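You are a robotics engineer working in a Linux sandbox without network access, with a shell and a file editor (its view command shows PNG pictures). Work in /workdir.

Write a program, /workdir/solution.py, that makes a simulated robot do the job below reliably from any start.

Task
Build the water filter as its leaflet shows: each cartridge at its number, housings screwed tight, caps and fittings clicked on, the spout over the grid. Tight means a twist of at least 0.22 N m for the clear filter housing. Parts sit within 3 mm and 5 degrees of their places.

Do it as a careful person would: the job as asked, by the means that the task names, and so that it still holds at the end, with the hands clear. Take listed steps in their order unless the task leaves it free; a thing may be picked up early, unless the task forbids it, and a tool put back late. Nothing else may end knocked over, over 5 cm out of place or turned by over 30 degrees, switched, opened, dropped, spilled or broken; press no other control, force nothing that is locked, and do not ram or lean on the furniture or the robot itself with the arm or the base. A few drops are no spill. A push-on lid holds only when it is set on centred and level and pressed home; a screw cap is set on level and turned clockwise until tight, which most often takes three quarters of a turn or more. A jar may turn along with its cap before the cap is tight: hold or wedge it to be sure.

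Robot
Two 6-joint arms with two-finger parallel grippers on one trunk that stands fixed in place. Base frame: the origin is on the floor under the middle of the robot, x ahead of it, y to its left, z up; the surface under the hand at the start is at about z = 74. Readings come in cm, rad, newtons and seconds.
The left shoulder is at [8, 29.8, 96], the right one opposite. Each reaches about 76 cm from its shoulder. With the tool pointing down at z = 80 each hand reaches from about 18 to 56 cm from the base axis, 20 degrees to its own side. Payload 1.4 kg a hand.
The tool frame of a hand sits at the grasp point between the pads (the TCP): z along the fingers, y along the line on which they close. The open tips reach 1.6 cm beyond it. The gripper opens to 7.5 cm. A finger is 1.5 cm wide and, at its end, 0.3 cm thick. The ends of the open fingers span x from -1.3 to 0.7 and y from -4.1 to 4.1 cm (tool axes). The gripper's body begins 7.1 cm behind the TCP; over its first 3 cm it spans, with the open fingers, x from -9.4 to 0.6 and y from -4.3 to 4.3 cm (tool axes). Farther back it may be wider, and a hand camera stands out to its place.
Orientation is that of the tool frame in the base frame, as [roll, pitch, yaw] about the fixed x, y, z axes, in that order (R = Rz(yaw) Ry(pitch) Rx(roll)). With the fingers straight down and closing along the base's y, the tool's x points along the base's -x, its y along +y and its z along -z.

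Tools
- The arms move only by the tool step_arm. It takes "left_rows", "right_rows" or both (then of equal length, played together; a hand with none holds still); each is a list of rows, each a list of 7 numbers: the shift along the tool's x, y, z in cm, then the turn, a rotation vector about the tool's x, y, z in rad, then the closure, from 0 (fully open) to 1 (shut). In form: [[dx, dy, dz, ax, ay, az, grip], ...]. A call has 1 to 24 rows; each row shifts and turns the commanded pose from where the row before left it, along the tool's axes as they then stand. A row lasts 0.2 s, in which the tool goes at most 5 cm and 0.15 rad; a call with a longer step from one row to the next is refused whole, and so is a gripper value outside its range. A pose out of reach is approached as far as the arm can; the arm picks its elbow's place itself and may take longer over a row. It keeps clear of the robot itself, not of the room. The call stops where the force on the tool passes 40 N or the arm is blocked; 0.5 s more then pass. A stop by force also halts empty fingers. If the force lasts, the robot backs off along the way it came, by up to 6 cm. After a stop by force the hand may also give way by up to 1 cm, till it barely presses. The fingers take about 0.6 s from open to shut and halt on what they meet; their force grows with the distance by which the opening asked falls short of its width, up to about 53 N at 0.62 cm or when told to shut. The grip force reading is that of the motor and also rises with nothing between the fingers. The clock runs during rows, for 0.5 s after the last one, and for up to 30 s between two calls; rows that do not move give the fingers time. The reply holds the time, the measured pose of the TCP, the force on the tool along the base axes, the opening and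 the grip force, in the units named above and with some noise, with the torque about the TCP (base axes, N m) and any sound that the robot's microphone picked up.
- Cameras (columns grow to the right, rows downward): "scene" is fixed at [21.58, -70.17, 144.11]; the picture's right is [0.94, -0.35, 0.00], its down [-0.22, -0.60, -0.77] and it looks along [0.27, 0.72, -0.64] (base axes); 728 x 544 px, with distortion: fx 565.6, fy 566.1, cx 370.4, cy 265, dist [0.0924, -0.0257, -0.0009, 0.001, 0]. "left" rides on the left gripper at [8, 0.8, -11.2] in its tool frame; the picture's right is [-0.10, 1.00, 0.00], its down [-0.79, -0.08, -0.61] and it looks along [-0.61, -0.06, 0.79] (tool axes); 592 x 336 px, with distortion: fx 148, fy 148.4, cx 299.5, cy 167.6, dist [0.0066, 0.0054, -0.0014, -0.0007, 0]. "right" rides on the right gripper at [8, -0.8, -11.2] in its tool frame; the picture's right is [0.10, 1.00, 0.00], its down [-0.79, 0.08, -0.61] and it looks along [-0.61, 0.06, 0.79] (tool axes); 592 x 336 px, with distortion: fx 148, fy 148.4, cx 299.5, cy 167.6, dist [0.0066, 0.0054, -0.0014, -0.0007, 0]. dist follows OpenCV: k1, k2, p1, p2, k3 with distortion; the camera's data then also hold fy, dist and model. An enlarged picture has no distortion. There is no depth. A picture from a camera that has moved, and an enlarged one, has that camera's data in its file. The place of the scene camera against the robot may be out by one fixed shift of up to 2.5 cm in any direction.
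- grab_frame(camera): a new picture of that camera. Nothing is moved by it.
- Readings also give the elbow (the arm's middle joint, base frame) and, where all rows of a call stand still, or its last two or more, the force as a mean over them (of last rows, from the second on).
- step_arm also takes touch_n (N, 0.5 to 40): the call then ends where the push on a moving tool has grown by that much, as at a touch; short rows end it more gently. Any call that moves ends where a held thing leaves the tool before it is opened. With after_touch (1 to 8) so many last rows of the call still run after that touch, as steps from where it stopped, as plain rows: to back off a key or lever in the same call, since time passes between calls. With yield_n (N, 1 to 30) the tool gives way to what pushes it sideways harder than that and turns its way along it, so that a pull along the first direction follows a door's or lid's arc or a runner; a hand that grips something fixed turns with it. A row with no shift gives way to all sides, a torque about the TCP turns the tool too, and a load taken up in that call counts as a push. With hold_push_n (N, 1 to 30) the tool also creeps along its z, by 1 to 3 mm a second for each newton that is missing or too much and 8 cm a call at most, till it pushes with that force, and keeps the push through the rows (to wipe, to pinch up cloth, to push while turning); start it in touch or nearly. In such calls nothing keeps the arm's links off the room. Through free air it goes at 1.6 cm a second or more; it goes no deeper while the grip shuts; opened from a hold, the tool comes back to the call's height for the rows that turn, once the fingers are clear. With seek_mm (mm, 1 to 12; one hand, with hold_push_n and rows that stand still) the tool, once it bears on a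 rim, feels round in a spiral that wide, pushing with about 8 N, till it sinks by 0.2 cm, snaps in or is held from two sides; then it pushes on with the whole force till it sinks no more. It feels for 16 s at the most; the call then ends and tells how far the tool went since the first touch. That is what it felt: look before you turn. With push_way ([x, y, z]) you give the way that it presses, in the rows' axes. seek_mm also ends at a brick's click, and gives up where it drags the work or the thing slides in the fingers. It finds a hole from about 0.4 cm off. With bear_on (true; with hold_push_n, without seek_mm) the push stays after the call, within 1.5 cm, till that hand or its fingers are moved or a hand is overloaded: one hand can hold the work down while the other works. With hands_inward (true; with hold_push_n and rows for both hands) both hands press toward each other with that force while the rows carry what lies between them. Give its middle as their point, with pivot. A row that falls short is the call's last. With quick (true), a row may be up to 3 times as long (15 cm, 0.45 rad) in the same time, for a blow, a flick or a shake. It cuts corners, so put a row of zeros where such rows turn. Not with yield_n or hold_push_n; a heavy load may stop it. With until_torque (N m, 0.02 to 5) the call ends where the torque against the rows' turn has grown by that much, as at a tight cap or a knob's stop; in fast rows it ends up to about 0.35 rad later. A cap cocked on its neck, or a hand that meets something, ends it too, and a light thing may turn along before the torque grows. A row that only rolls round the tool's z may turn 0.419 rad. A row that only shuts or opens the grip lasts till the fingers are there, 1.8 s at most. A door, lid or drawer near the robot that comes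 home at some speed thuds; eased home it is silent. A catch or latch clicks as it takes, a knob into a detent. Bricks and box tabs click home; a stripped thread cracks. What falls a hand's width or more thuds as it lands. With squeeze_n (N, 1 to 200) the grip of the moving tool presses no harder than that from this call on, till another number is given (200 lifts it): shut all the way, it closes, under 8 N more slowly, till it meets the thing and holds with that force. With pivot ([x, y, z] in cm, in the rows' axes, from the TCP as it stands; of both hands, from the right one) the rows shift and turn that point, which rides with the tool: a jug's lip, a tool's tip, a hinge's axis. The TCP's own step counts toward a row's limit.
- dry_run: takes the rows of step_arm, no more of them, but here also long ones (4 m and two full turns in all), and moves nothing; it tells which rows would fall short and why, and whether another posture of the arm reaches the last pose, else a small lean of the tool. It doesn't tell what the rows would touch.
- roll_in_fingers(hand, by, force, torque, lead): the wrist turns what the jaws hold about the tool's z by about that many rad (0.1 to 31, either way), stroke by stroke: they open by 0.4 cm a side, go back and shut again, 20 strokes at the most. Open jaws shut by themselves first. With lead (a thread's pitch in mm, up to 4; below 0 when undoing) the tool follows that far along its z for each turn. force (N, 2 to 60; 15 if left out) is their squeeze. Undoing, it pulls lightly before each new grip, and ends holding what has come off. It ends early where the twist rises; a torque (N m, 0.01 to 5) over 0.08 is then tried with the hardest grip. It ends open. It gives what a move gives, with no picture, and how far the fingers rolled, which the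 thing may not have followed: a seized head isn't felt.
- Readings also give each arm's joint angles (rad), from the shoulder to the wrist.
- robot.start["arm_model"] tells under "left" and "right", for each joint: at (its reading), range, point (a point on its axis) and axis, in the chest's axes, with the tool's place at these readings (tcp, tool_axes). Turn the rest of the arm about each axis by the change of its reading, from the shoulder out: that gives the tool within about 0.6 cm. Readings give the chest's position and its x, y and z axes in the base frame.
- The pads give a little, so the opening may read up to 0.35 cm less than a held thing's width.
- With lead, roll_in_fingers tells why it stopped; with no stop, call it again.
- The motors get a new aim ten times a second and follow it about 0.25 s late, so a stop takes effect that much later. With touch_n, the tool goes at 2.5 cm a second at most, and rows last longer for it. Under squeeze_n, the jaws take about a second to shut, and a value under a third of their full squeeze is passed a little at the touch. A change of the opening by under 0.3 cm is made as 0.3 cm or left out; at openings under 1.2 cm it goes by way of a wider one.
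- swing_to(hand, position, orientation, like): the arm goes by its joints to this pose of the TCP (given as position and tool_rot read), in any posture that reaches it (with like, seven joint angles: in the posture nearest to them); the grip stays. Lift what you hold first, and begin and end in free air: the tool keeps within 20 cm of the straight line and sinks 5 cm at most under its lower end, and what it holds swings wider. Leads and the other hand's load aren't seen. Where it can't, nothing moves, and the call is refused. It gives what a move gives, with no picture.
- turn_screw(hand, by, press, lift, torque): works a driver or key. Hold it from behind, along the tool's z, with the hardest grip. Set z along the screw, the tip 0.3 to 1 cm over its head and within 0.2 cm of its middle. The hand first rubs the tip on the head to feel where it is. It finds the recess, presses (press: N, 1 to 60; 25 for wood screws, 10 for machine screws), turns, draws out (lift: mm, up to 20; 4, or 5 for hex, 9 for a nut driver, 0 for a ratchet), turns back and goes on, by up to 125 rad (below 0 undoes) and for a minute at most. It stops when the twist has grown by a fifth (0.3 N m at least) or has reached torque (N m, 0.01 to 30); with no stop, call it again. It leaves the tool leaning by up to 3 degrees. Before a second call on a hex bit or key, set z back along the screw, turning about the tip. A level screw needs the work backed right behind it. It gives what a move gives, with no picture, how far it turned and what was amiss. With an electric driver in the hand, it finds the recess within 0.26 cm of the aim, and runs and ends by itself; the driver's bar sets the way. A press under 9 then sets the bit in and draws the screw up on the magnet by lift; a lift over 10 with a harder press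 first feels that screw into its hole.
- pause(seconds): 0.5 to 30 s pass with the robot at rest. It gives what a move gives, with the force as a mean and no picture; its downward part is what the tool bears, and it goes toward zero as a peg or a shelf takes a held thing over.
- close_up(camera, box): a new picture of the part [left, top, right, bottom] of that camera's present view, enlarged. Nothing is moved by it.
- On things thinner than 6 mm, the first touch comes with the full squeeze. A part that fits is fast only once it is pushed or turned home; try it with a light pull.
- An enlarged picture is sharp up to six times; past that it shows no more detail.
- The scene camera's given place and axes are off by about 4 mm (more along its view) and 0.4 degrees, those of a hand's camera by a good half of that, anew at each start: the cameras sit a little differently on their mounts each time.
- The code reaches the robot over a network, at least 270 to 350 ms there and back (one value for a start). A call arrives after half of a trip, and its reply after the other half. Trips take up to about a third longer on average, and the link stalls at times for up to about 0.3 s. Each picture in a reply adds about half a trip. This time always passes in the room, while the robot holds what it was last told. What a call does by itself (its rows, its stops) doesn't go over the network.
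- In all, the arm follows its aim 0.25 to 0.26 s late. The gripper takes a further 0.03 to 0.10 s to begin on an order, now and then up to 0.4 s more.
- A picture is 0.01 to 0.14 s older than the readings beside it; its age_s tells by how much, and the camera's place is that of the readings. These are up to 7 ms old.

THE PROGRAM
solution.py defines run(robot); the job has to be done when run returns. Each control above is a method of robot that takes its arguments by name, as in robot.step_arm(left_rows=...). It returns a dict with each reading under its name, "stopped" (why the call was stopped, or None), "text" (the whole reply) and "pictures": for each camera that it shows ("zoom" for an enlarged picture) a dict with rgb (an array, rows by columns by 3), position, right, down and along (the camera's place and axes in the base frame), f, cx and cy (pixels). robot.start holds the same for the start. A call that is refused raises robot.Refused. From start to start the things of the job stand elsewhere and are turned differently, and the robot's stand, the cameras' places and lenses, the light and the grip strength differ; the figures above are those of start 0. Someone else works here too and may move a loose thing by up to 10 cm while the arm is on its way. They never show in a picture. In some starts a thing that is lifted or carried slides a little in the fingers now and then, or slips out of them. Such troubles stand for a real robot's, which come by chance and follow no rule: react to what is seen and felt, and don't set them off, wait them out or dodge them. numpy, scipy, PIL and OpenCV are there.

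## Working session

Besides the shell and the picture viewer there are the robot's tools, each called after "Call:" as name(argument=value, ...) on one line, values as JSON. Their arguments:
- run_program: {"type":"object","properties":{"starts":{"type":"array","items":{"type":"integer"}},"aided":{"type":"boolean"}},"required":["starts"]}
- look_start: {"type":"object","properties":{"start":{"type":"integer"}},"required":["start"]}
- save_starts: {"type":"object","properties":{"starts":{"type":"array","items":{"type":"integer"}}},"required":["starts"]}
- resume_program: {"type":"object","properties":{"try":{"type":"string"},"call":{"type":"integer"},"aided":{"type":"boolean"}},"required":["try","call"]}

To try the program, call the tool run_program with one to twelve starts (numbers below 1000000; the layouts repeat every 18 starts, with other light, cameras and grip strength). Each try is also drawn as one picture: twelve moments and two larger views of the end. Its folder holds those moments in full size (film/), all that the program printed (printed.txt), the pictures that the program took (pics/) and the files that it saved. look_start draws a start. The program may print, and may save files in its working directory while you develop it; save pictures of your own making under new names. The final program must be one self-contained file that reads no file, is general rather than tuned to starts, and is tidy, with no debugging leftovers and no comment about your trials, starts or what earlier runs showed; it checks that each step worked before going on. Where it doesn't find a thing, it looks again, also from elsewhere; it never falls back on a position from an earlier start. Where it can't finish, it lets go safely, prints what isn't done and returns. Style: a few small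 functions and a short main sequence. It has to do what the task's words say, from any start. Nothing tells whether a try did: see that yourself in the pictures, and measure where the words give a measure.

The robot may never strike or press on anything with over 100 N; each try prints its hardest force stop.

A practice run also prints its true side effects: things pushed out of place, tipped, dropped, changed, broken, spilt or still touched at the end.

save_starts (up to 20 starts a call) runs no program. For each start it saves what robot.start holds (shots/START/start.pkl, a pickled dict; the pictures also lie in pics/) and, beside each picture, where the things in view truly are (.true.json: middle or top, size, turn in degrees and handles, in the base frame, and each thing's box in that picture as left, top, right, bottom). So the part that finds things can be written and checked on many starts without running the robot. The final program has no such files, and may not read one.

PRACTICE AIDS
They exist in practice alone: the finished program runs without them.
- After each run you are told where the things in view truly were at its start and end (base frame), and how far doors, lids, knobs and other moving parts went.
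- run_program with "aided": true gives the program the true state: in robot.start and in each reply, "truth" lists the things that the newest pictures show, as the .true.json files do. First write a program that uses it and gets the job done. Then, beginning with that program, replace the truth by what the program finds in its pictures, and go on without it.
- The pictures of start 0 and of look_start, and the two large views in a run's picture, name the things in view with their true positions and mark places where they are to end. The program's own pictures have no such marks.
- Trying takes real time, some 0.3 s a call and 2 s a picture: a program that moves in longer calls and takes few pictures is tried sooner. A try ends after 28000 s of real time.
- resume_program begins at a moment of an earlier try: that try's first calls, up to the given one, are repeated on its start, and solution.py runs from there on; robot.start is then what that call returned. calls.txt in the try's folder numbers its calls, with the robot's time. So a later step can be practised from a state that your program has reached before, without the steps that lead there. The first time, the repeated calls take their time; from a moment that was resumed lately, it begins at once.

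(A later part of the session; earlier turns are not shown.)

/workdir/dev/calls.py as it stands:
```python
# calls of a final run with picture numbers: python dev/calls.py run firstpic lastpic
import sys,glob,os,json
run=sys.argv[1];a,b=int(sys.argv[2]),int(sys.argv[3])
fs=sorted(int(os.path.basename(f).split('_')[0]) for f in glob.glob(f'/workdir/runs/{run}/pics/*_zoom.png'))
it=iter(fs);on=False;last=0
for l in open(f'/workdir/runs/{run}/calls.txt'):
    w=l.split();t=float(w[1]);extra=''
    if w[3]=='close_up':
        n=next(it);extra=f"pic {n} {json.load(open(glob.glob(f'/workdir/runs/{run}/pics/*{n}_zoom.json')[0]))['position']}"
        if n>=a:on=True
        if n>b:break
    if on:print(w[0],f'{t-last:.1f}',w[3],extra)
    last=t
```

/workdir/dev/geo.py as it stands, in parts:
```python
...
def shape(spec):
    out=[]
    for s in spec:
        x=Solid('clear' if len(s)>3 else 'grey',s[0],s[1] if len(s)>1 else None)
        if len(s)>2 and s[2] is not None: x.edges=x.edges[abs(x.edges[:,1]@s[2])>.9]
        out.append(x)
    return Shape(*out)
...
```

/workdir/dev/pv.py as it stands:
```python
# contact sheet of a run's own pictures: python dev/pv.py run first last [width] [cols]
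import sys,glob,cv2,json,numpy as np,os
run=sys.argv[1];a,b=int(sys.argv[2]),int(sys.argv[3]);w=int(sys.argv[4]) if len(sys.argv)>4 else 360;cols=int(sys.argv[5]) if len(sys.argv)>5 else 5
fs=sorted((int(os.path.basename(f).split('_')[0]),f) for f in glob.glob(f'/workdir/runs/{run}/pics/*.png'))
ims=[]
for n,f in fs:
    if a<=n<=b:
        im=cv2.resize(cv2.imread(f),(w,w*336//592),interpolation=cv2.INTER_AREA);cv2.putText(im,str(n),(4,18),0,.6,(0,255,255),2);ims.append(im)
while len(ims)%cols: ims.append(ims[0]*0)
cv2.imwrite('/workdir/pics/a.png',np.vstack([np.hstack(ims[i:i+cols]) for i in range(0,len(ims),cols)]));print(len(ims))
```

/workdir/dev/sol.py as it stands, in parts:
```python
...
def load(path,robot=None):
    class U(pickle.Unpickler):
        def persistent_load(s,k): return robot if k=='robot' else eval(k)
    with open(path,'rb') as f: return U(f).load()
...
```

Call:
run_program(starts=[132,133,134,135,136,137])

```text
start 132: the program ran to its end; ended at 2310 s after 1180 calls; force stops 0; side effects: none; picture: runs/048_start132/film.png
truly, at the start (base frame, cm): red seal ring middle [51.5, -7.1, 76.0], turned -89.0 degrees; white filter cartridge middle [45.8, 41.7, 79.1], turned -22.0 degrees; red seal ring middle [51.6, -15.5, 76.0], turned -89.0 degrees; black filter cartridge middle [38.3, 47.5, 79.1], turned 32.0 degrees; red seal ring middle [51.8, -23.9, 76.0], turned -89.0 degrees; orange filter cartridge middle [29.3, 23.4, 79.1], turned 22.0 degrees; grey drip dish middle [25.5, -8.0, 74.8], turned 113.0 degrees; steel drip grid middle [32.3, -20.3, 75.1], turned 70.0 degrees; blue end cap middle [24.7, 34.4, 74.7], turned 111.0 degrees; clear filter housing middle [54.9, 31.2, 76.9], turned 46.0 degrees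; blue end cap middle [31.8, 36.9, 74.7], turned 9.0 degrees; clear filter housing middle [42.5, 32.7, 79.8], turned -89.0 degrees; blue end cap middle [24.7, 48.0, 74.7], turned -59.0 degrees; clear filter housing middle [61.5, 45.0, 76.9], turned -143.0 degrees; curved spout middle [38.2, -6.0, 75.7], turned 41.0 degrees; black flow knob middle [65.1, -11.2, 75.2], turned 112.0 degrees
truly, at the end (base frame, cm): red seal ring middle [47.4, 20.5, 77.6], turned -49.0 degrees; white filter cartridge middle [47.4, 20.5, 82.5], turned -52.0 degrees; red seal ring middle [47.5, 11.8, 77.6], turned -110.0 degrees; black filter cartridge middle [47.4, 11.8, 82.5], turned -20.0 degrees; red seal ring middle [47.4, 2.9, 77.6], turned -133.0 degrees; orange filter cartridge middle [47.5, 3.0, 82.5], turned 19.0 degrees; grey drip dish middle [38.9, 14.7, 78.2], turned -89.0 degrees; steel drip grid middle [38.8, 14.7, 78.9], turned 91.0 degrees; blue end cap middle [47.4, 11.8, 87.6], turned -41.0 degrees; clear filter housing middle [47.4, 11.7, 83.7], turned -5.0 degrees; blue end cap middle [47.4, 20.5, 87.7], turned -45.0 degrees; clear filter housing middle [47.4, 20.5, 83.7], turned 68.0 degrees; blue end cap middle [47.5, 3.0, 87.6], turned -158.0 degrees; clear filter housing middle [47.4, 2.9, 83.7], turned -130.0 degrees; curved spout middle [38.9, 19.0, 84.0], turned -89.0 degrees; black flow knob middle [38.8, 6.5, 78.6], turned 136.0 degrees
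The water filter is built.

start 133: the program ran to its end; ended at 2354 s after 1168 calls; force stops 0; side effects: none; picture: runs/048_start133/film.png
truly, at the start (base frame, cm): red seal ring middle [57.0, -12.8, 76.0], turned -94.0 degrees; white filter cartridge middle [48.2, 34.8, 79.1], turned -98.0 degrees; red seal ring middle [56.4, -21.2, 76.0], turned -94.0 degrees; black filter cartridge middle [50.1, 41.3, 79.1], turned 95.0 degrees; red seal ring middle [55.8, -29.6, 76.0], turned -94.0 degrees; orange filter cartridge middle [50.7, 27.5, 79.1], turned -25.0 degrees; grey drip dish middle [31.8, 6.7, 74.8], turned -83.0 degrees; steel drip grid middle [39.9, -30.5, 75.1], turned -15.0 degrees; blue end cap middle [29.2, 23.2, 74.7], turned 158.0 degrees; clear filter housing middle [64.0, 32.6, 76.9], turned 152.0 degrees; blue end cap middle [34.1, 29.5, 74.7], turned -102.0 degrees; clear filter housing middle [56.5, 34.5, 79.8], turned -90.0 degrees; blue end cap middle [41.0, 39.3, 74.7], turned -61.0 degrees; clear filter housing middle [65.6, 43.4, 76.9], turned -12.0 degrees; curved spout middle [42.6, -17.4, 81.7], turned -107.0 degrees; black flow knob middle [31.3, -10.6, 75.2], turned 179.0 degrees
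truly, at the end (base frame, cm): red seal ring middle [52.6, 15.5, 77.6], turned -135.0 degrees; white filter cartridge middle [52.6, 15.5, 82.5], turned -113.0 degrees; red seal ring middle [52.6, 6.8, 77.6], turned -113.0 degrees; black filter cartridge middle [52.6, 6.7, 82.5], turned 54.0 degrees; red seal ring middle [52.5, -2.1, 77.6], turned -16.0 degrees; orange filter cartridge middle [52.5, -2.0, 82.5], turned -44.0 degrees; grey drip dish middle [44.0, 9.6, 78.2], turned -90.0 degrees; steel drip grid middle [44.0, 9.7, 79.0], turned 90.0 degrees; blue end cap middle [52.6, 6.7, 87.6], turned 174.0 degrees; clear filter housing middle [52.6, 6.7, 83.7], turned -21.0 degrees; blue end cap middle [52.6, 15.5, 87.7], turned -121.0 degrees; clear filter housing middle [52.6, 15.5, 83.7], turned 60.0 degrees; blue end cap middle [52.5, -2.0, 87.6], turned -106.0 degrees; clear filter housing middle [52.5, -2.1, 83.7], turned 37.0 degrees; curved spout middle [44.0, 14.0, 84.0], turned -90.0 degrees; black flow knob middle [43.9, 1.5, 78.6], turned -176.0 degrees
grid: the arm did not get there
The water filter is built.

start 134: the program ran to its end; ended at 2616 s after 1355 calls; force stops 0; side effects: none; picture: runs/048_start134/film.png
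truly, at the start (base frame, cm): red seal ring middle [57.6, -13.4, 76.0], turned -89.0 degrees; white filter cartridge middle [46.6, 33.0, 79.1], turned 37.0 degrees; red seal ring middle [57.6, -21.8, 76.0], turned -89.0 degrees; black filter cartridge middle [53.6, 42.9, 79.1], turned 143.0 degrees; red seal ring middle [57.7, -30.2, 76.0], turned -89.0 degrees; orange filter cartridge middle [45.7, 25.6, 79.1], turned 92.0 degrees; grey drip dish middle [32.3, -16.1, 74.8], turned 22.0 degrees; steel drip grid middle [40.9, -30.1, 75.1], turned -78.0 degrees; blue end cap middle [32.4, 25.6, 74.7], turned 136.0 degrees; clear filter housing middle [54.4, 25.1, 79.8], turned -86.0 degrees; blue end cap middle [38.8, 29.9, 74.7], turned -54.0 degrees; clear filter housing middle [56.6, 34.1, 76.9], turned 104.0 degrees; blue end cap middle [33.0, 44.3, 74.7], turned 103.0 degrees; clear filter housing middle [68.7, 37.6, 76.9], turned -147.0 degrees; curved spout middle [48.1, -15.7, 76.1], turned -153.0 degrees; black flow knob middle [33.8, -7.0, 75.2], turned -177.0 degrees
truly, at the end (base frame, cm): red seal ring middle [52.7, 15.4, 77.6], turned -106.0 degrees; white filter cartridge middle [52.7, 15.4, 82.5], turned 19.0 degrees; red seal ring middle [52.6, 6.6, 77.6], turned -119.0 degrees; black filter cartridge middle [52.6, 6.6, 82.5], turned 85.0 degrees; red seal ring middle [52.6, -2.2, 77.6], turned -32.0 degrees; orange filter cartridge middle [52.6, -2.2, 82.5], turned 75.0 degrees; grey drip dish middle [43.9, 9.7, 78.2], turned 89.0 degrees; steel drip grid middle [44.0, 9.7, 78.9], turned 90.0 degrees; blue end cap middle [52.7, 15.4, 87.6], turned -122.0 degrees; clear filter housing middle [52.7, 15.4, 83.7], turned 84.0 degrees; blue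 end cap middle [52.6, 6.6, 87.6], turned -67.0 degrees; clear filter housing middle [52.6, 6.6, 83.7], turned -39.0 degrees; blue end cap middle [52.6, -2.2, 87.6], turned 24.0 degrees; clear filter housing middle [52.5, -2.2, 83.7], turned -14.0 degrees; curved spout middle [44.0, 14.0, 84.0], turned -91.0 degrees; black flow knob middle [44.0, 1.5, 78.6], turned -128.0 degrees
ring: out of reach
cap: it is not seen where it should be
housing: it does not stay on
The water filter is built.

start 135: the program ran to its end; ended at 2332 s after 1176 calls; force stops 0; side effects: none; picture: runs/048_start135/film.png
truly, at the start (base frame, cm): red seal ring middle [48.9, -18.0, 76.0], turned -96.0 degrees; white filter cartridge middle [36.2, 32.1, 79.1], turned 130.0 degrees; red seal ring middle [48.1, -26.3, 76.0], turned -96.0 degrees; black filter cartridge middle [44.1, 32.1, 79.1], turned -110.0 degrees; red seal ring middle [47.3, -34.7, 76.0], turned -96.0 degrees; orange filter cartridge middle [30.9, 22.7, 79.1], turned 165.0 degrees; grey drip dish middle [21.1, -9.9, 74.8], turned 59.0 degrees; steel drip grid middle [34.9, -37.6, 75.1], turned -173.0 degrees; blue end cap middle [21.4, 9.1, 74.7], turned 67.0 degrees; clear filter housing middle [42.9, 21.5, 76.9], turned -154.0 degrees; blue end cap middle [20.3, 26.1, 74.7], turned -80.0 degrees; clear filter housing middle [55.2, 28.3, 76.9], turned 164.0 degrees; blue end cap middle [27.2, 37.3, 74.7], turned 39.0 degrees; clear filter housing middle [59.3, 41.4, 76.9], turned -46.0 degrees; curved spout middle [38.4, -21.8, 75.9], turned -136.0 degrees; black flow knob middle [24.1, -18.5, 75.2], turned 157.0 degrees
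truly, at the end (base frame, cm): red seal ring middle [42.5, 10.6, 77.6], turned -101.0 degrees; white filter cartridge middle [42.4, 10.5, 82.5], turned 95.0 degrees; red seal ring middle [42.5, 1.8, 77.6], turned 9.0 degrees; black filter cartridge middle [42.6, 1.8, 82.5], turned -148.0 degrees; red seal ring middle [42.6, -7.1, 77.6], turned -66.0 degrees; orange filter cartridge middle [42.6, -7.0, 82.5], turned 131.0 degrees; grey drip dish middle [33.9, 4.8, 78.2], turned 91.0 degrees; steel drip grid middle [33.8, 4.7, 78.9], turned -89.0 degrees; blue end cap middle [42.4, 10.5, 87.6], turned 97.0 degrees; clear filter housing middle [42.4, 10.6, 83.7], turned -10.0 degrees; blue end cap middle [42.6, 1.8, 87.6], turned -1.0 degrees; clear filter housing middle [42.5, 1.8, 83.7], turned -171.0 degrees; blue end cap middle [42.6, -7.0, 87.6], turned -68.0 degrees; clear filter housing middle [42.6, -7.0, 83.7], turned -50.0 degrees; curved spout middle [33.8, 9.0, 84.0], turned -90.0 degrees; black flow knob middle [34.0, -3.5, 78.6], turned -155.0 degrees
housing: it does not stay on
dish: the fingers did not get round it
The water filter is built.

start 136: the program ran to its end; ended at 2435 s after 1284 calls; force stops 0; side effects: none; picture: runs/048_start136/film.png
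truly, at the start (base frame, cm): red seal ring middle [53.8, -13.2, 76.0], turned -87.0 degrees; white filter cartridge middle [38.3, 37.2, 79.1], turned 152.0 degrees; red seal ring middle [48.9, -20.8, 75.9], turned -119.0 degrees; black filter cartridge middle [37.8, 43.9, 79.1], turned 145.0 degrees; red seal ring middle [54.7, -30.0, 76.0], turned -87.0 degrees; orange filter cartridge middle [41.9, 27.9, 79.1], turned -158.0 degrees; grey drip dish middle [28.4, -17.2, 74.8], turned 58.0 degrees; steel drip grid middle [35.9, -31.2, 75.1], turned 28.0 degrees; blue end cap middle [30.8, 25.0, 74.7], turned -137.0 degrees; clear filter housing middle [49.6, 29.0, 76.9], turned 52.0 degrees; blue end cap middle [31.9, 33.7, 74.7], turned 4.0 degrees; clear filter housing middle [65.3, 33.5, 76.9], turned -21.0 degrees; blue end cap middle [31.0, 39.9, 74.7], turned -66.0 degrees; clear filter housing middle [50.9, 42.1, 79.8], turned -100.0 degrees; curved spout middle [45.7, -21.9, 75.5], turned 101.0 degrees; black flow knob middle [45.6, -28.4, 75.2], turned -91.0 degrees
truly, at the end (base frame, cm): red seal ring middle [47.8, 15.4, 77.6], turned -91.0 degrees; white filter cartridge middle [47.7, 15.4, 82.5], turned 119.0 degrees; red seal ring middle [47.6, 6.6, 77.6], turned -144.0 degrees; black filter cartridge middle [47.7, 6.6, 82.5], turned 93.0 degrees; red seal ring middle [47.6, -2.2, 77.6], turned -49.0 degrees; orange filter cartridge middle [47.5, -2.2, 82.5], turned 162.0 degrees; grey drip dish middle [39.2, 9.8, 78.2], turned 89.0 degrees; steel drip grid middle [39.3, 9.8, 78.9], turned 89.0 degrees; blue end cap middle [47.7, 15.4, 87.6], turned -149.0 degrees; clear filter housing middle [47.8, 15.4, 83.7], turned -70.0 degrees; blue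 end cap middle [47.7, 6.6, 87.6], turned 67.0 degrees; clear filter housing middle [47.7, 6.6, 83.7], turned 53.0 degrees; blue end cap middle [47.5, -2.2, 87.6], turned 157.0 degrees; clear filter housing middle [47.6, -2.2, 83.7], turned 10.0 degrees; curved spout middle [39.2, 14.0, 84.0], turned -89.0 degrees; black flow knob middle [39.0, 1.5, 78.6], turned 49.0 degrees
The water filter is built.

start 137: the program ran to its end; ended at 2513 s after 1231 calls; force stops 0; side effects: none; picture: runs/048_start137/film.png
truly, at the start (base frame, cm): red seal ring middle [49.9, -15.1, 76.0], turned -72.0 degrees; white filter cartridge middle [46.6, 38.0, 79.1], turned 151.0 degrees; red seal ring middle [52.5, -23.1, 76.0], turned -72.0 degrees; black filter cartridge middle [39.3, 29.7, 79.1], turned -5.0 degrees; red seal ring middle [55.1, -31.1, 76.0], turned -72.0 degrees; orange filter cartridge middle [47.9, 27.7, 79.1], turned 63.0 degrees; grey drip dish middle [28.5, -3.3, 74.8], turned 5.0 degrees; steel drip grid middle [28.3, -27.6, 75.1], turned 172.0 degrees; blue end cap middle [32.7, 29.7, 74.7], turned 43.0 degrees; clear filter housing middle [60.5, 25.6, 76.9], turned -164.0 degrees; blue end cap middle [32.3, 39.3, 74.7], turned 179.0 degrees; clear filter housing middle [56.5, 34.5, 79.8], turned -90.0 degrees; blue end cap middle [40.0, 40.3, 74.7], turned 134.0 degrees; clear filter housing middle [61.0, 42.6, 76.9], turned 24.0 degrees; curved spout middle [43.6, -20.8, 75.7], turned -25.0 degrees; black flow knob middle [35.6, -29.1, 75.2], turned 78.0 degrees
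truly, at the end (base frame, cm): red seal ring middle [52.6, 15.5, 77.6], turned -32.0 degrees; white filter cartridge middle [52.6, 15.5, 82.5], turned 120.0 degrees; red seal ring middle [52.6, 6.8, 77.6], turned 16.0 degrees; black filter cartridge middle [52.6, 6.7, 82.5], turned -32.0 degrees; red seal ring middle [52.6, -2.1, 77.6], turned 10.0 degrees; orange filter cartridge middle [52.5, -2.1, 82.5], turned 32.0 degrees; grey drip dish middle [43.9, 9.8, 78.2], turned 90.0 degrees; steel drip grid middle [43.9, 9.8, 78.9], turned -90.0 degrees; blue end cap middle [52.6, 15.5, 87.6], turned 22.0 degrees; clear filter housing middle [52.6, 15.5, 83.7], turned -12.0 degrees; blue end cap middle [52.5, -2.1, 87.6], turned 180.0 degrees; clear filter housing middle [52.5, 6.7, 83.7], turned 53.0 degrees; blue end cap middle [52.6, 6.7, 87.6], turned 81.0 degrees; clear filter housing middle [52.5, -2.1, 83.7], turned 25.0 degrees; curved spout middle [44.0, 14.0, 84.0], turned -89.0 degrees; black flow knob middle [43.9, 1.5, 78.6], turned 160.0 degrees
The water filter is built.
```

```bash
cd /workdir; cmp solution.py runs/048_start132/solution.py && echo same-as-run
python dev/elbows.py 048_start1{32,33,34,35,36,37}; cp pics/a.png pics/b.png; python - <<'EOF'
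import cv2,glob,numpy as np,json,os
ims=[]
for s in range(132,138):
    im=cv2.imread(sorted(glob.glob(f'/workdir/runs/048_start{s}/film/*.png'))[-1]);cv2.putText(im,str(s),(4,18),0,.6,(0,255,255),2);ims.append(im)
cv2.imwrite('/workdir/pics/a.png',np.vstack([np.hstack(ims[:3]),np.hstack(ims[3:])]))
for s in (133,134,135):
    fs=sorted((int(os.path.basename(f).split('_')[0]),f) for f in glob.glob(f'/workdir/runs/048_start{s}/pics/*_zoom.json'))
    scene=json.load(open(sorted(glob.glob(f'/workdir/runs/048_start{s}/pics/*_zoom.json'))[0]))
    cs=[(n,json.load(open(f))) for n,f in fs]
    from collections import Counter
    pos=Counter(tuple(c['position']) for n,c in cs if c['position'][2]>112).most_common(1)[0][0]
    fmin=min(c['f'] for n,c in cs if tuple(c['position'])==pos)
    print(s,[n for n,c in cs if tuple(c['position'])==pos and c['f']<fmin*1.05])
EOF
```

```text
same-as-run
133 [53, 904]
134 [53, 250, 429, 932]
135 [55, 629, 890]
```

View /workdir/pics/b.png

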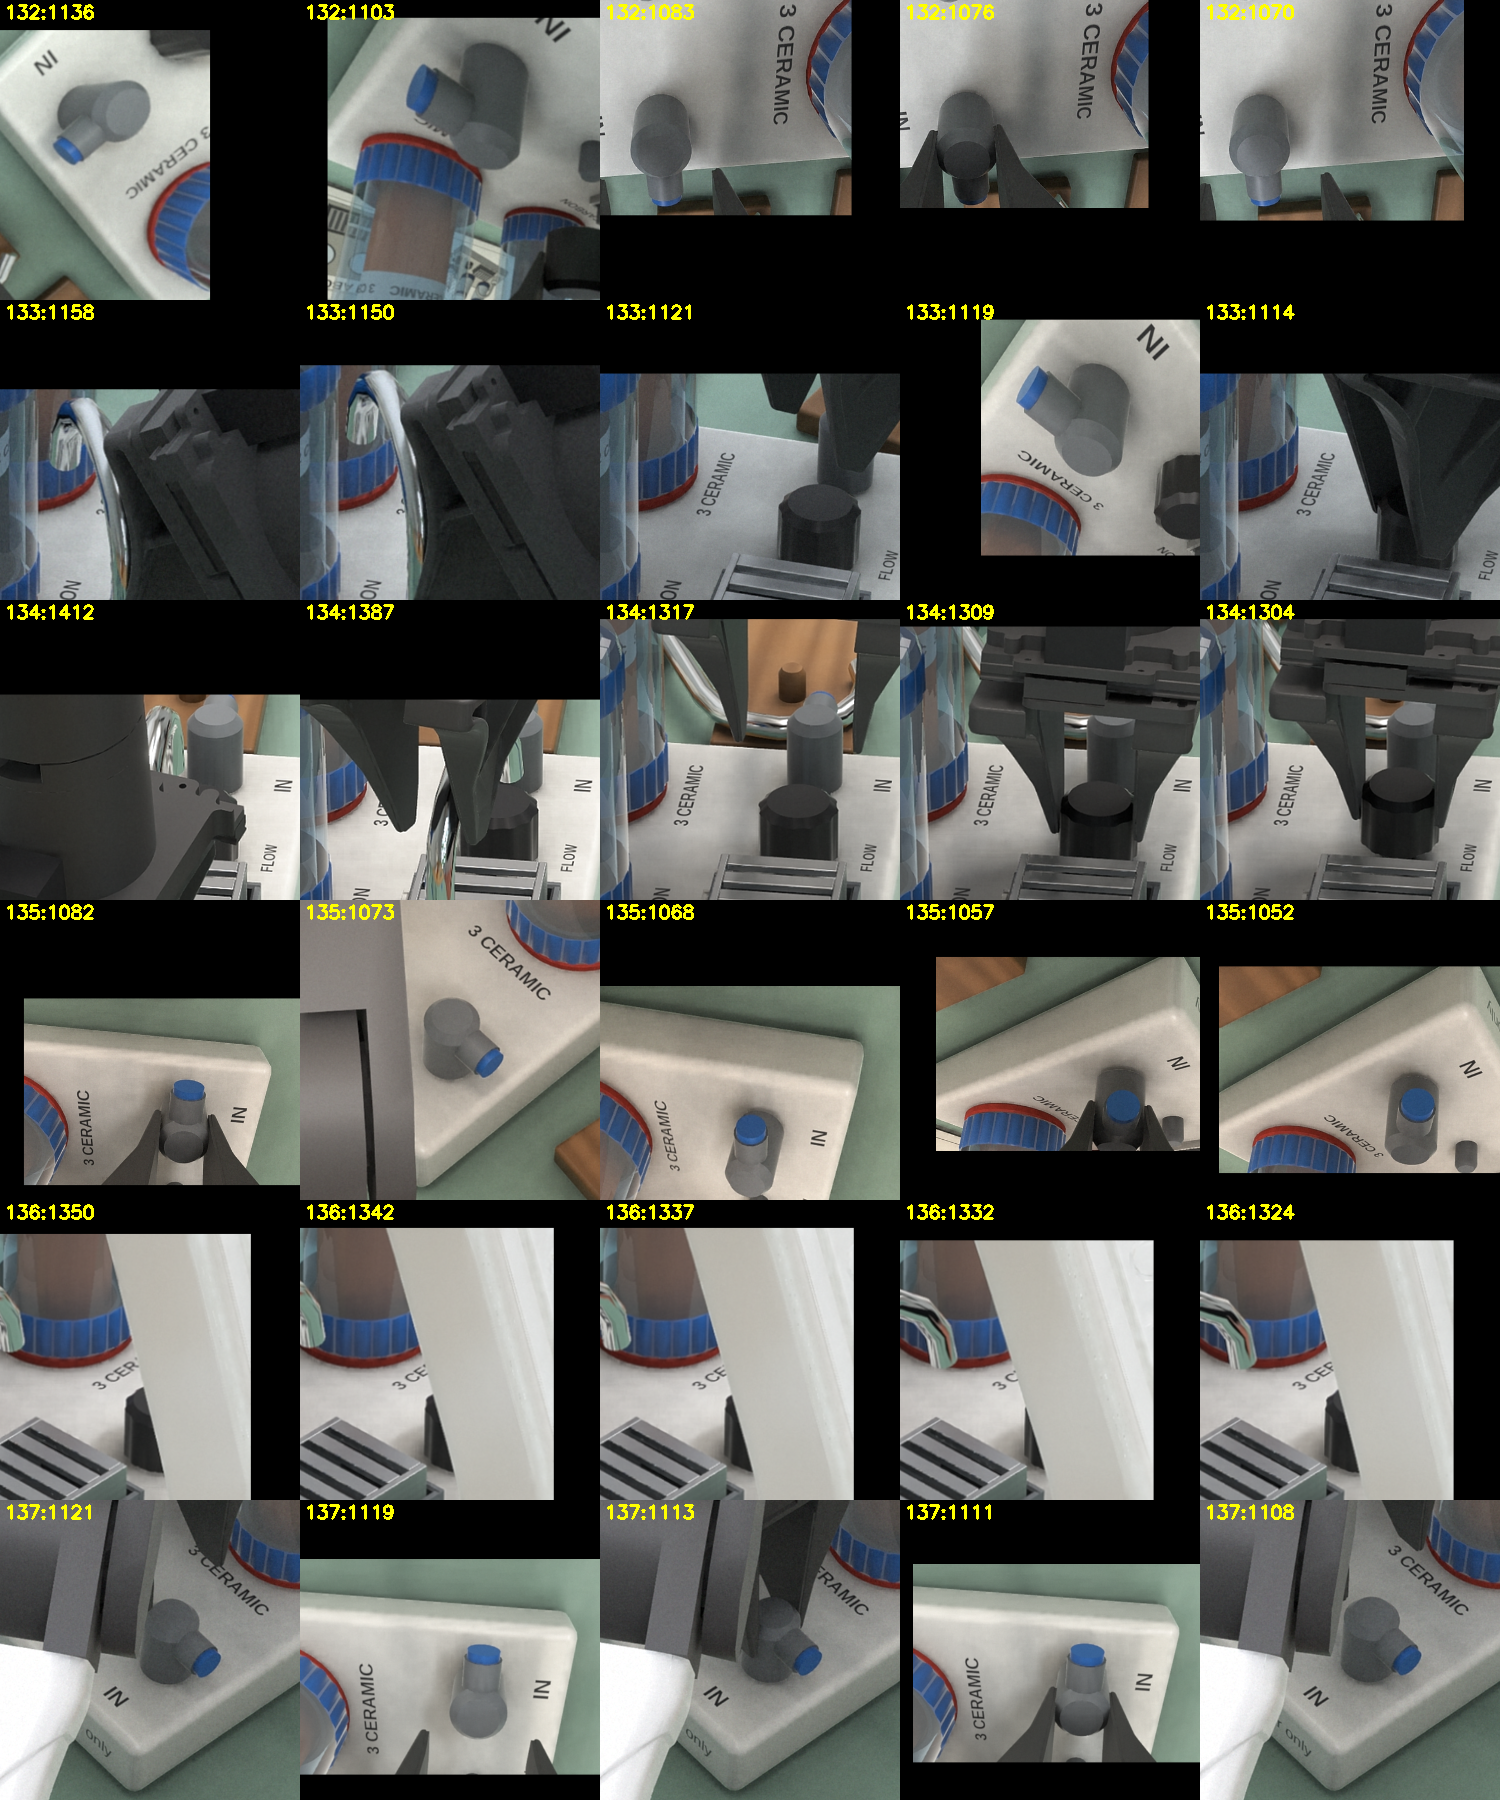

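View /workdir/pics/a.png

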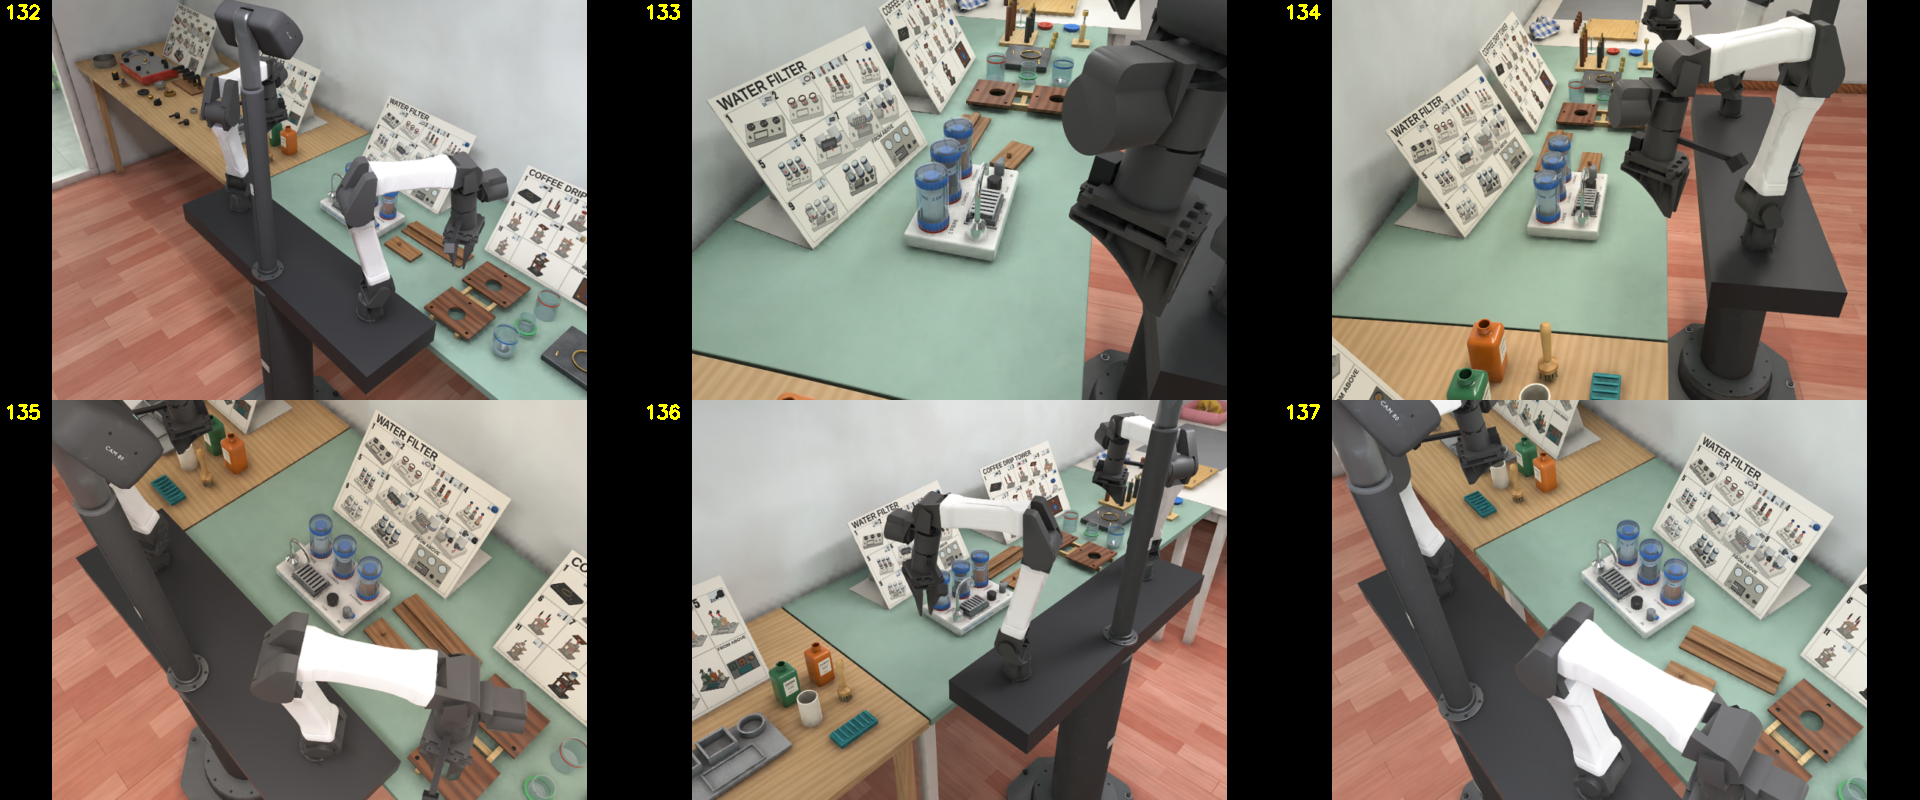

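```bash
cd /workdir; i=0; for spec in "048_start133 885 925" "048_start134 915 950" "048_start135 612 645" "048_start134 238 256" "048_start134 415 432"; do i=$((i+1)); python dev/pv.py $spec 240 8 >/dev/null; cp pics/a.png /tmp/p$i.png; done; python dev/pv.py 048_start136 1130 1235 240 8; cp pics/a.png pics/b.png; python - <<'EOF'
import cv2,numpy as np
p=[cv2.imread(f'/tmp/p{i}.png') for i in range(1,6)]
bar=np.full((10,p[0].shape[1],3),255,np.uint8)
cv2.imwrite('/workdir/pics/a.png',np.vstack([x for q in p for x in (q,bar)]))
EOF
python dev/calls.py 048_start133 895 905 | cut -c1-32; echo; python dev/calls.py 048_start134 240 251 | cut -c1-32
```

```text
56
835 0.3 close_up pic 895 [26.54,
836 2.7 step_arm 
837 1.8 step_arm 
838 2.1 step_arm 
839 0.3 close_up pic 899 [27.59,
840 3.1 step_arm 
841 1.3 step_arm 
842 2.5 step_arm 
843 3.2 step_arm 
844 0.4 close_up pic 904 [27.97,
845 0.6 close_up pic 905 [27.97,
846 3.8 step_arm 

206 0.4 close_up pic 240 [56.24,
207 0.9 close_up pic 241 [29.49,
208 2.5 step_arm 
209 0.3 close_up pic 243 [57.15,
210 0.5 close_up pic 244 [49.23,
211 0.9 close_up pic 245 [29.49,
212 1.8 step_arm 
213 1.2 step_arm 
214 4.5 step_arm 
215 4.4 step_arm 
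216 0.3 close_up pic 250 [29.49,
217 0.5 close_up pic 251 [29.49,
218 2.0 step_arm 
219 1.1 step_arm 
220 3.6 step_arm 
221 3.6 step_arm 
```

View /workdir/pics/a.png

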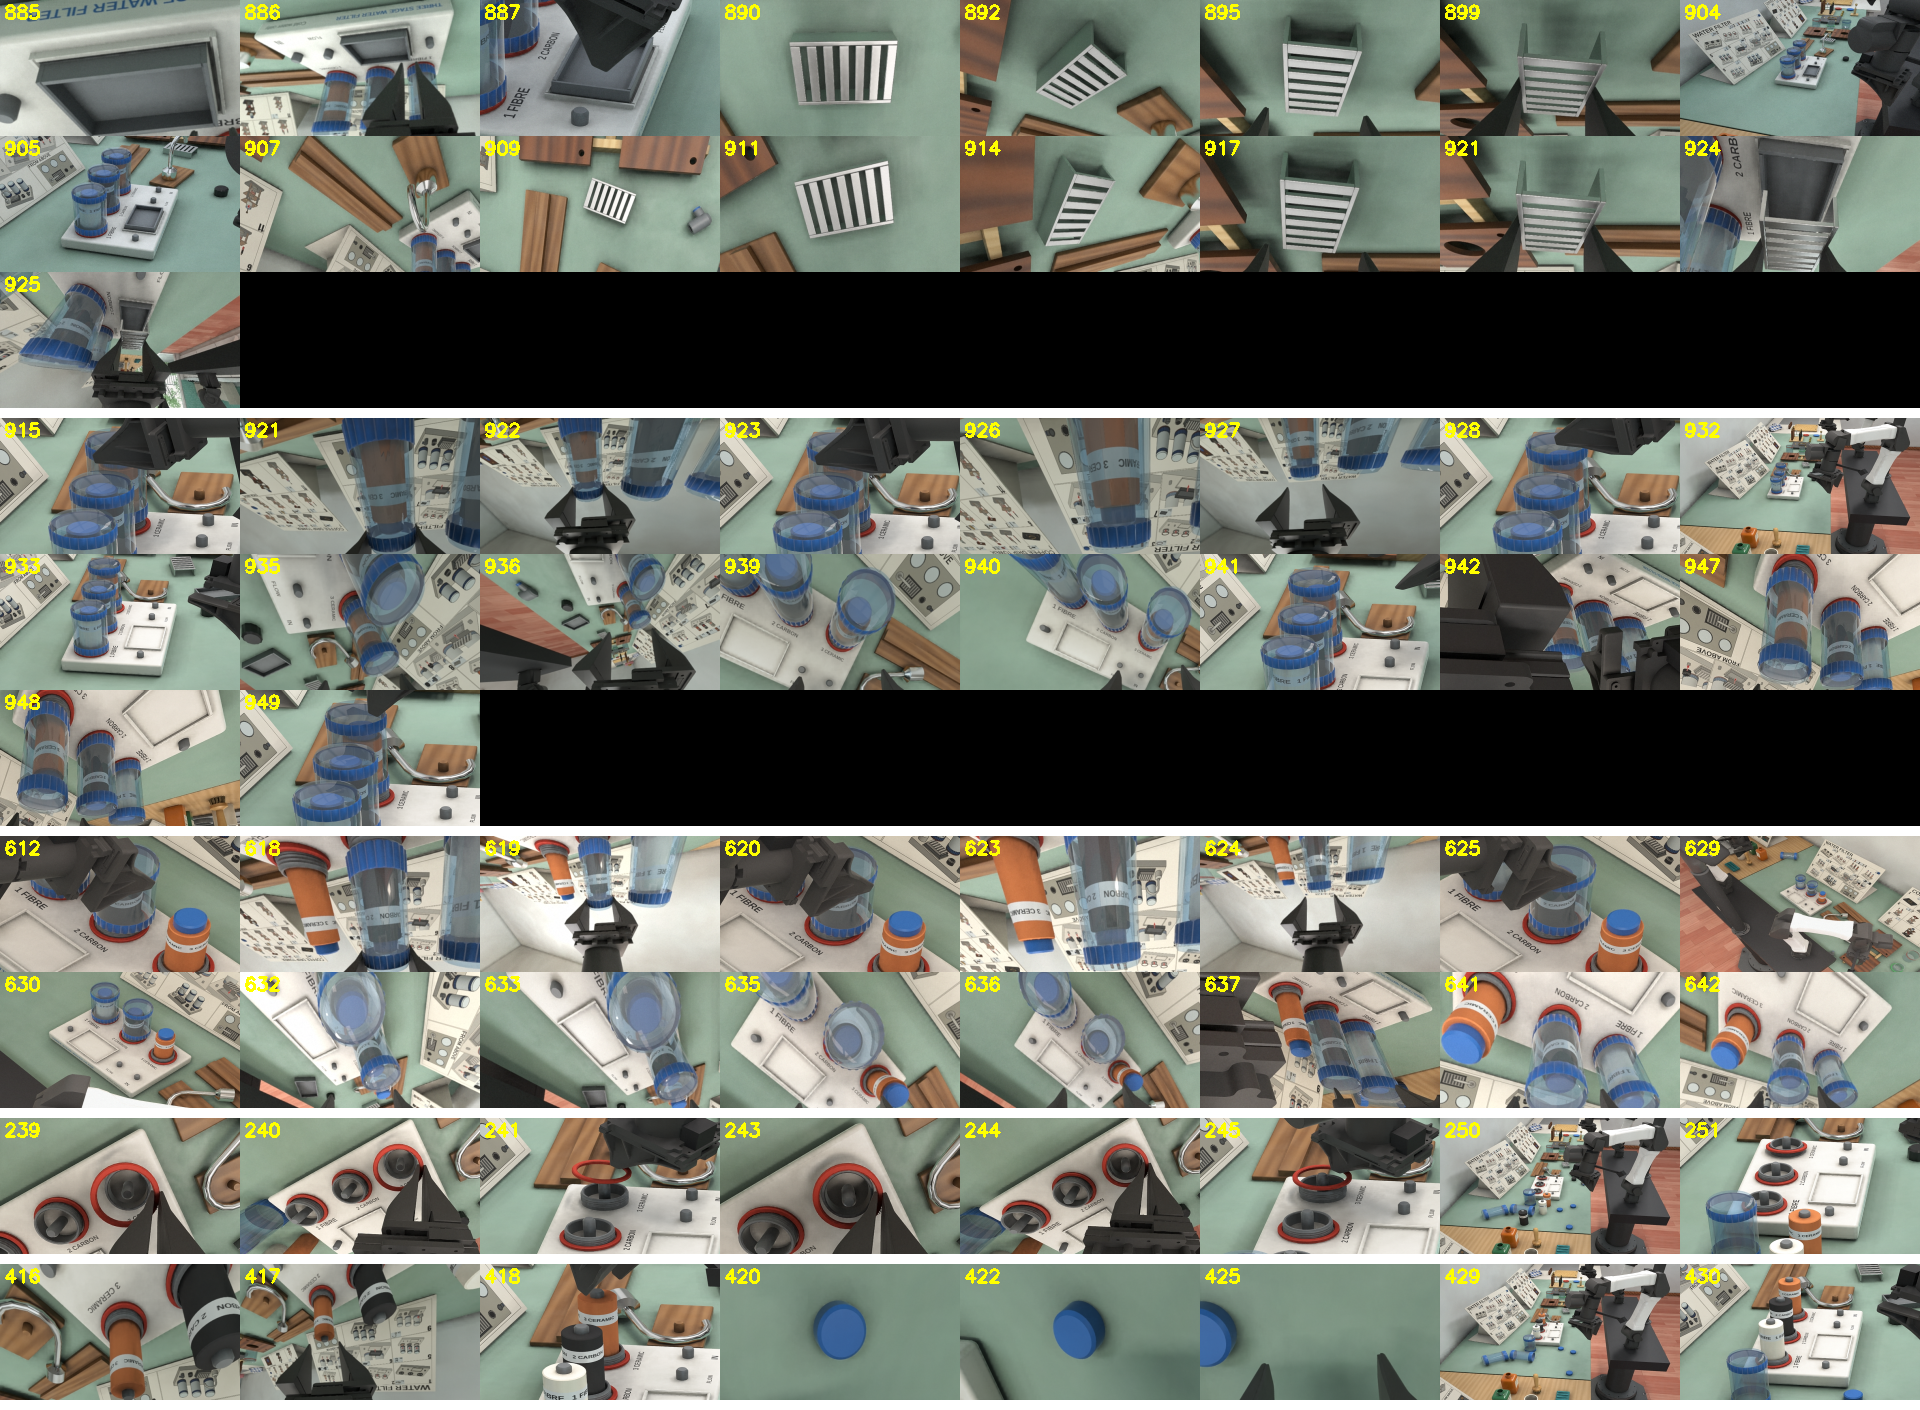

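View /workdir/pics/b.png

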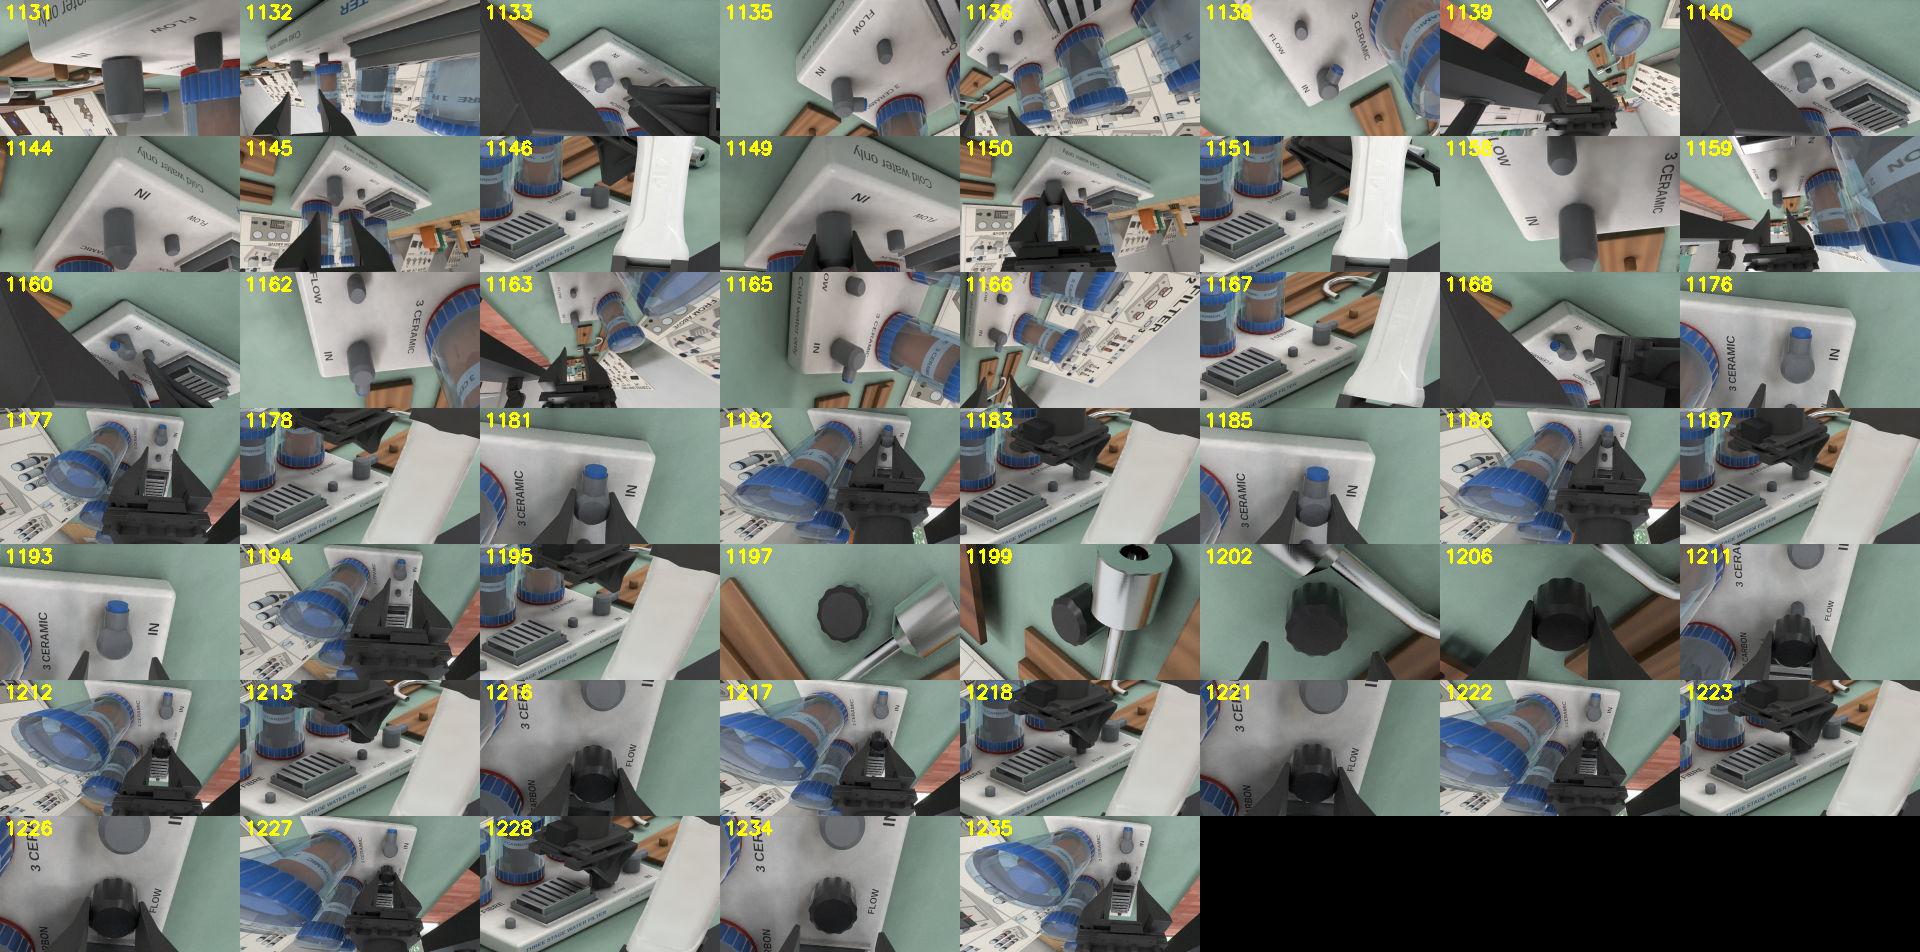

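```bash
cd /workdir; cmp solution.py /tmp/final_v2.py && cmp solution.py runs/048_start137/solution.py && echo "identical to the tested file"; python -m py_compile solution.py && echo compiles; grep -nE "^(import|from) " solution.py; grep -nE "# dev|open\(|pickle|truth|np\.load|imread|imwrite" solution.py || echo "no file access, truth or dev lines"; wc -l solution.py
```

```text
identical to the tested file
compiles
2:from contextlib import suppress
3:from copy import copy
4:from functools import cache, cached_property
5:from itertools import islice, product
7:import cv2
8:import numpy as np
9:from numpy.linalg import inv, norm
10:from scipy import ndimage
11:from scipy.optimize import least_squares
12:from scipy.spatial import ConvexHull
13:from scipy.spatial.transform import Rotation
no file access, truth or dev lines
1993 solution.py
```

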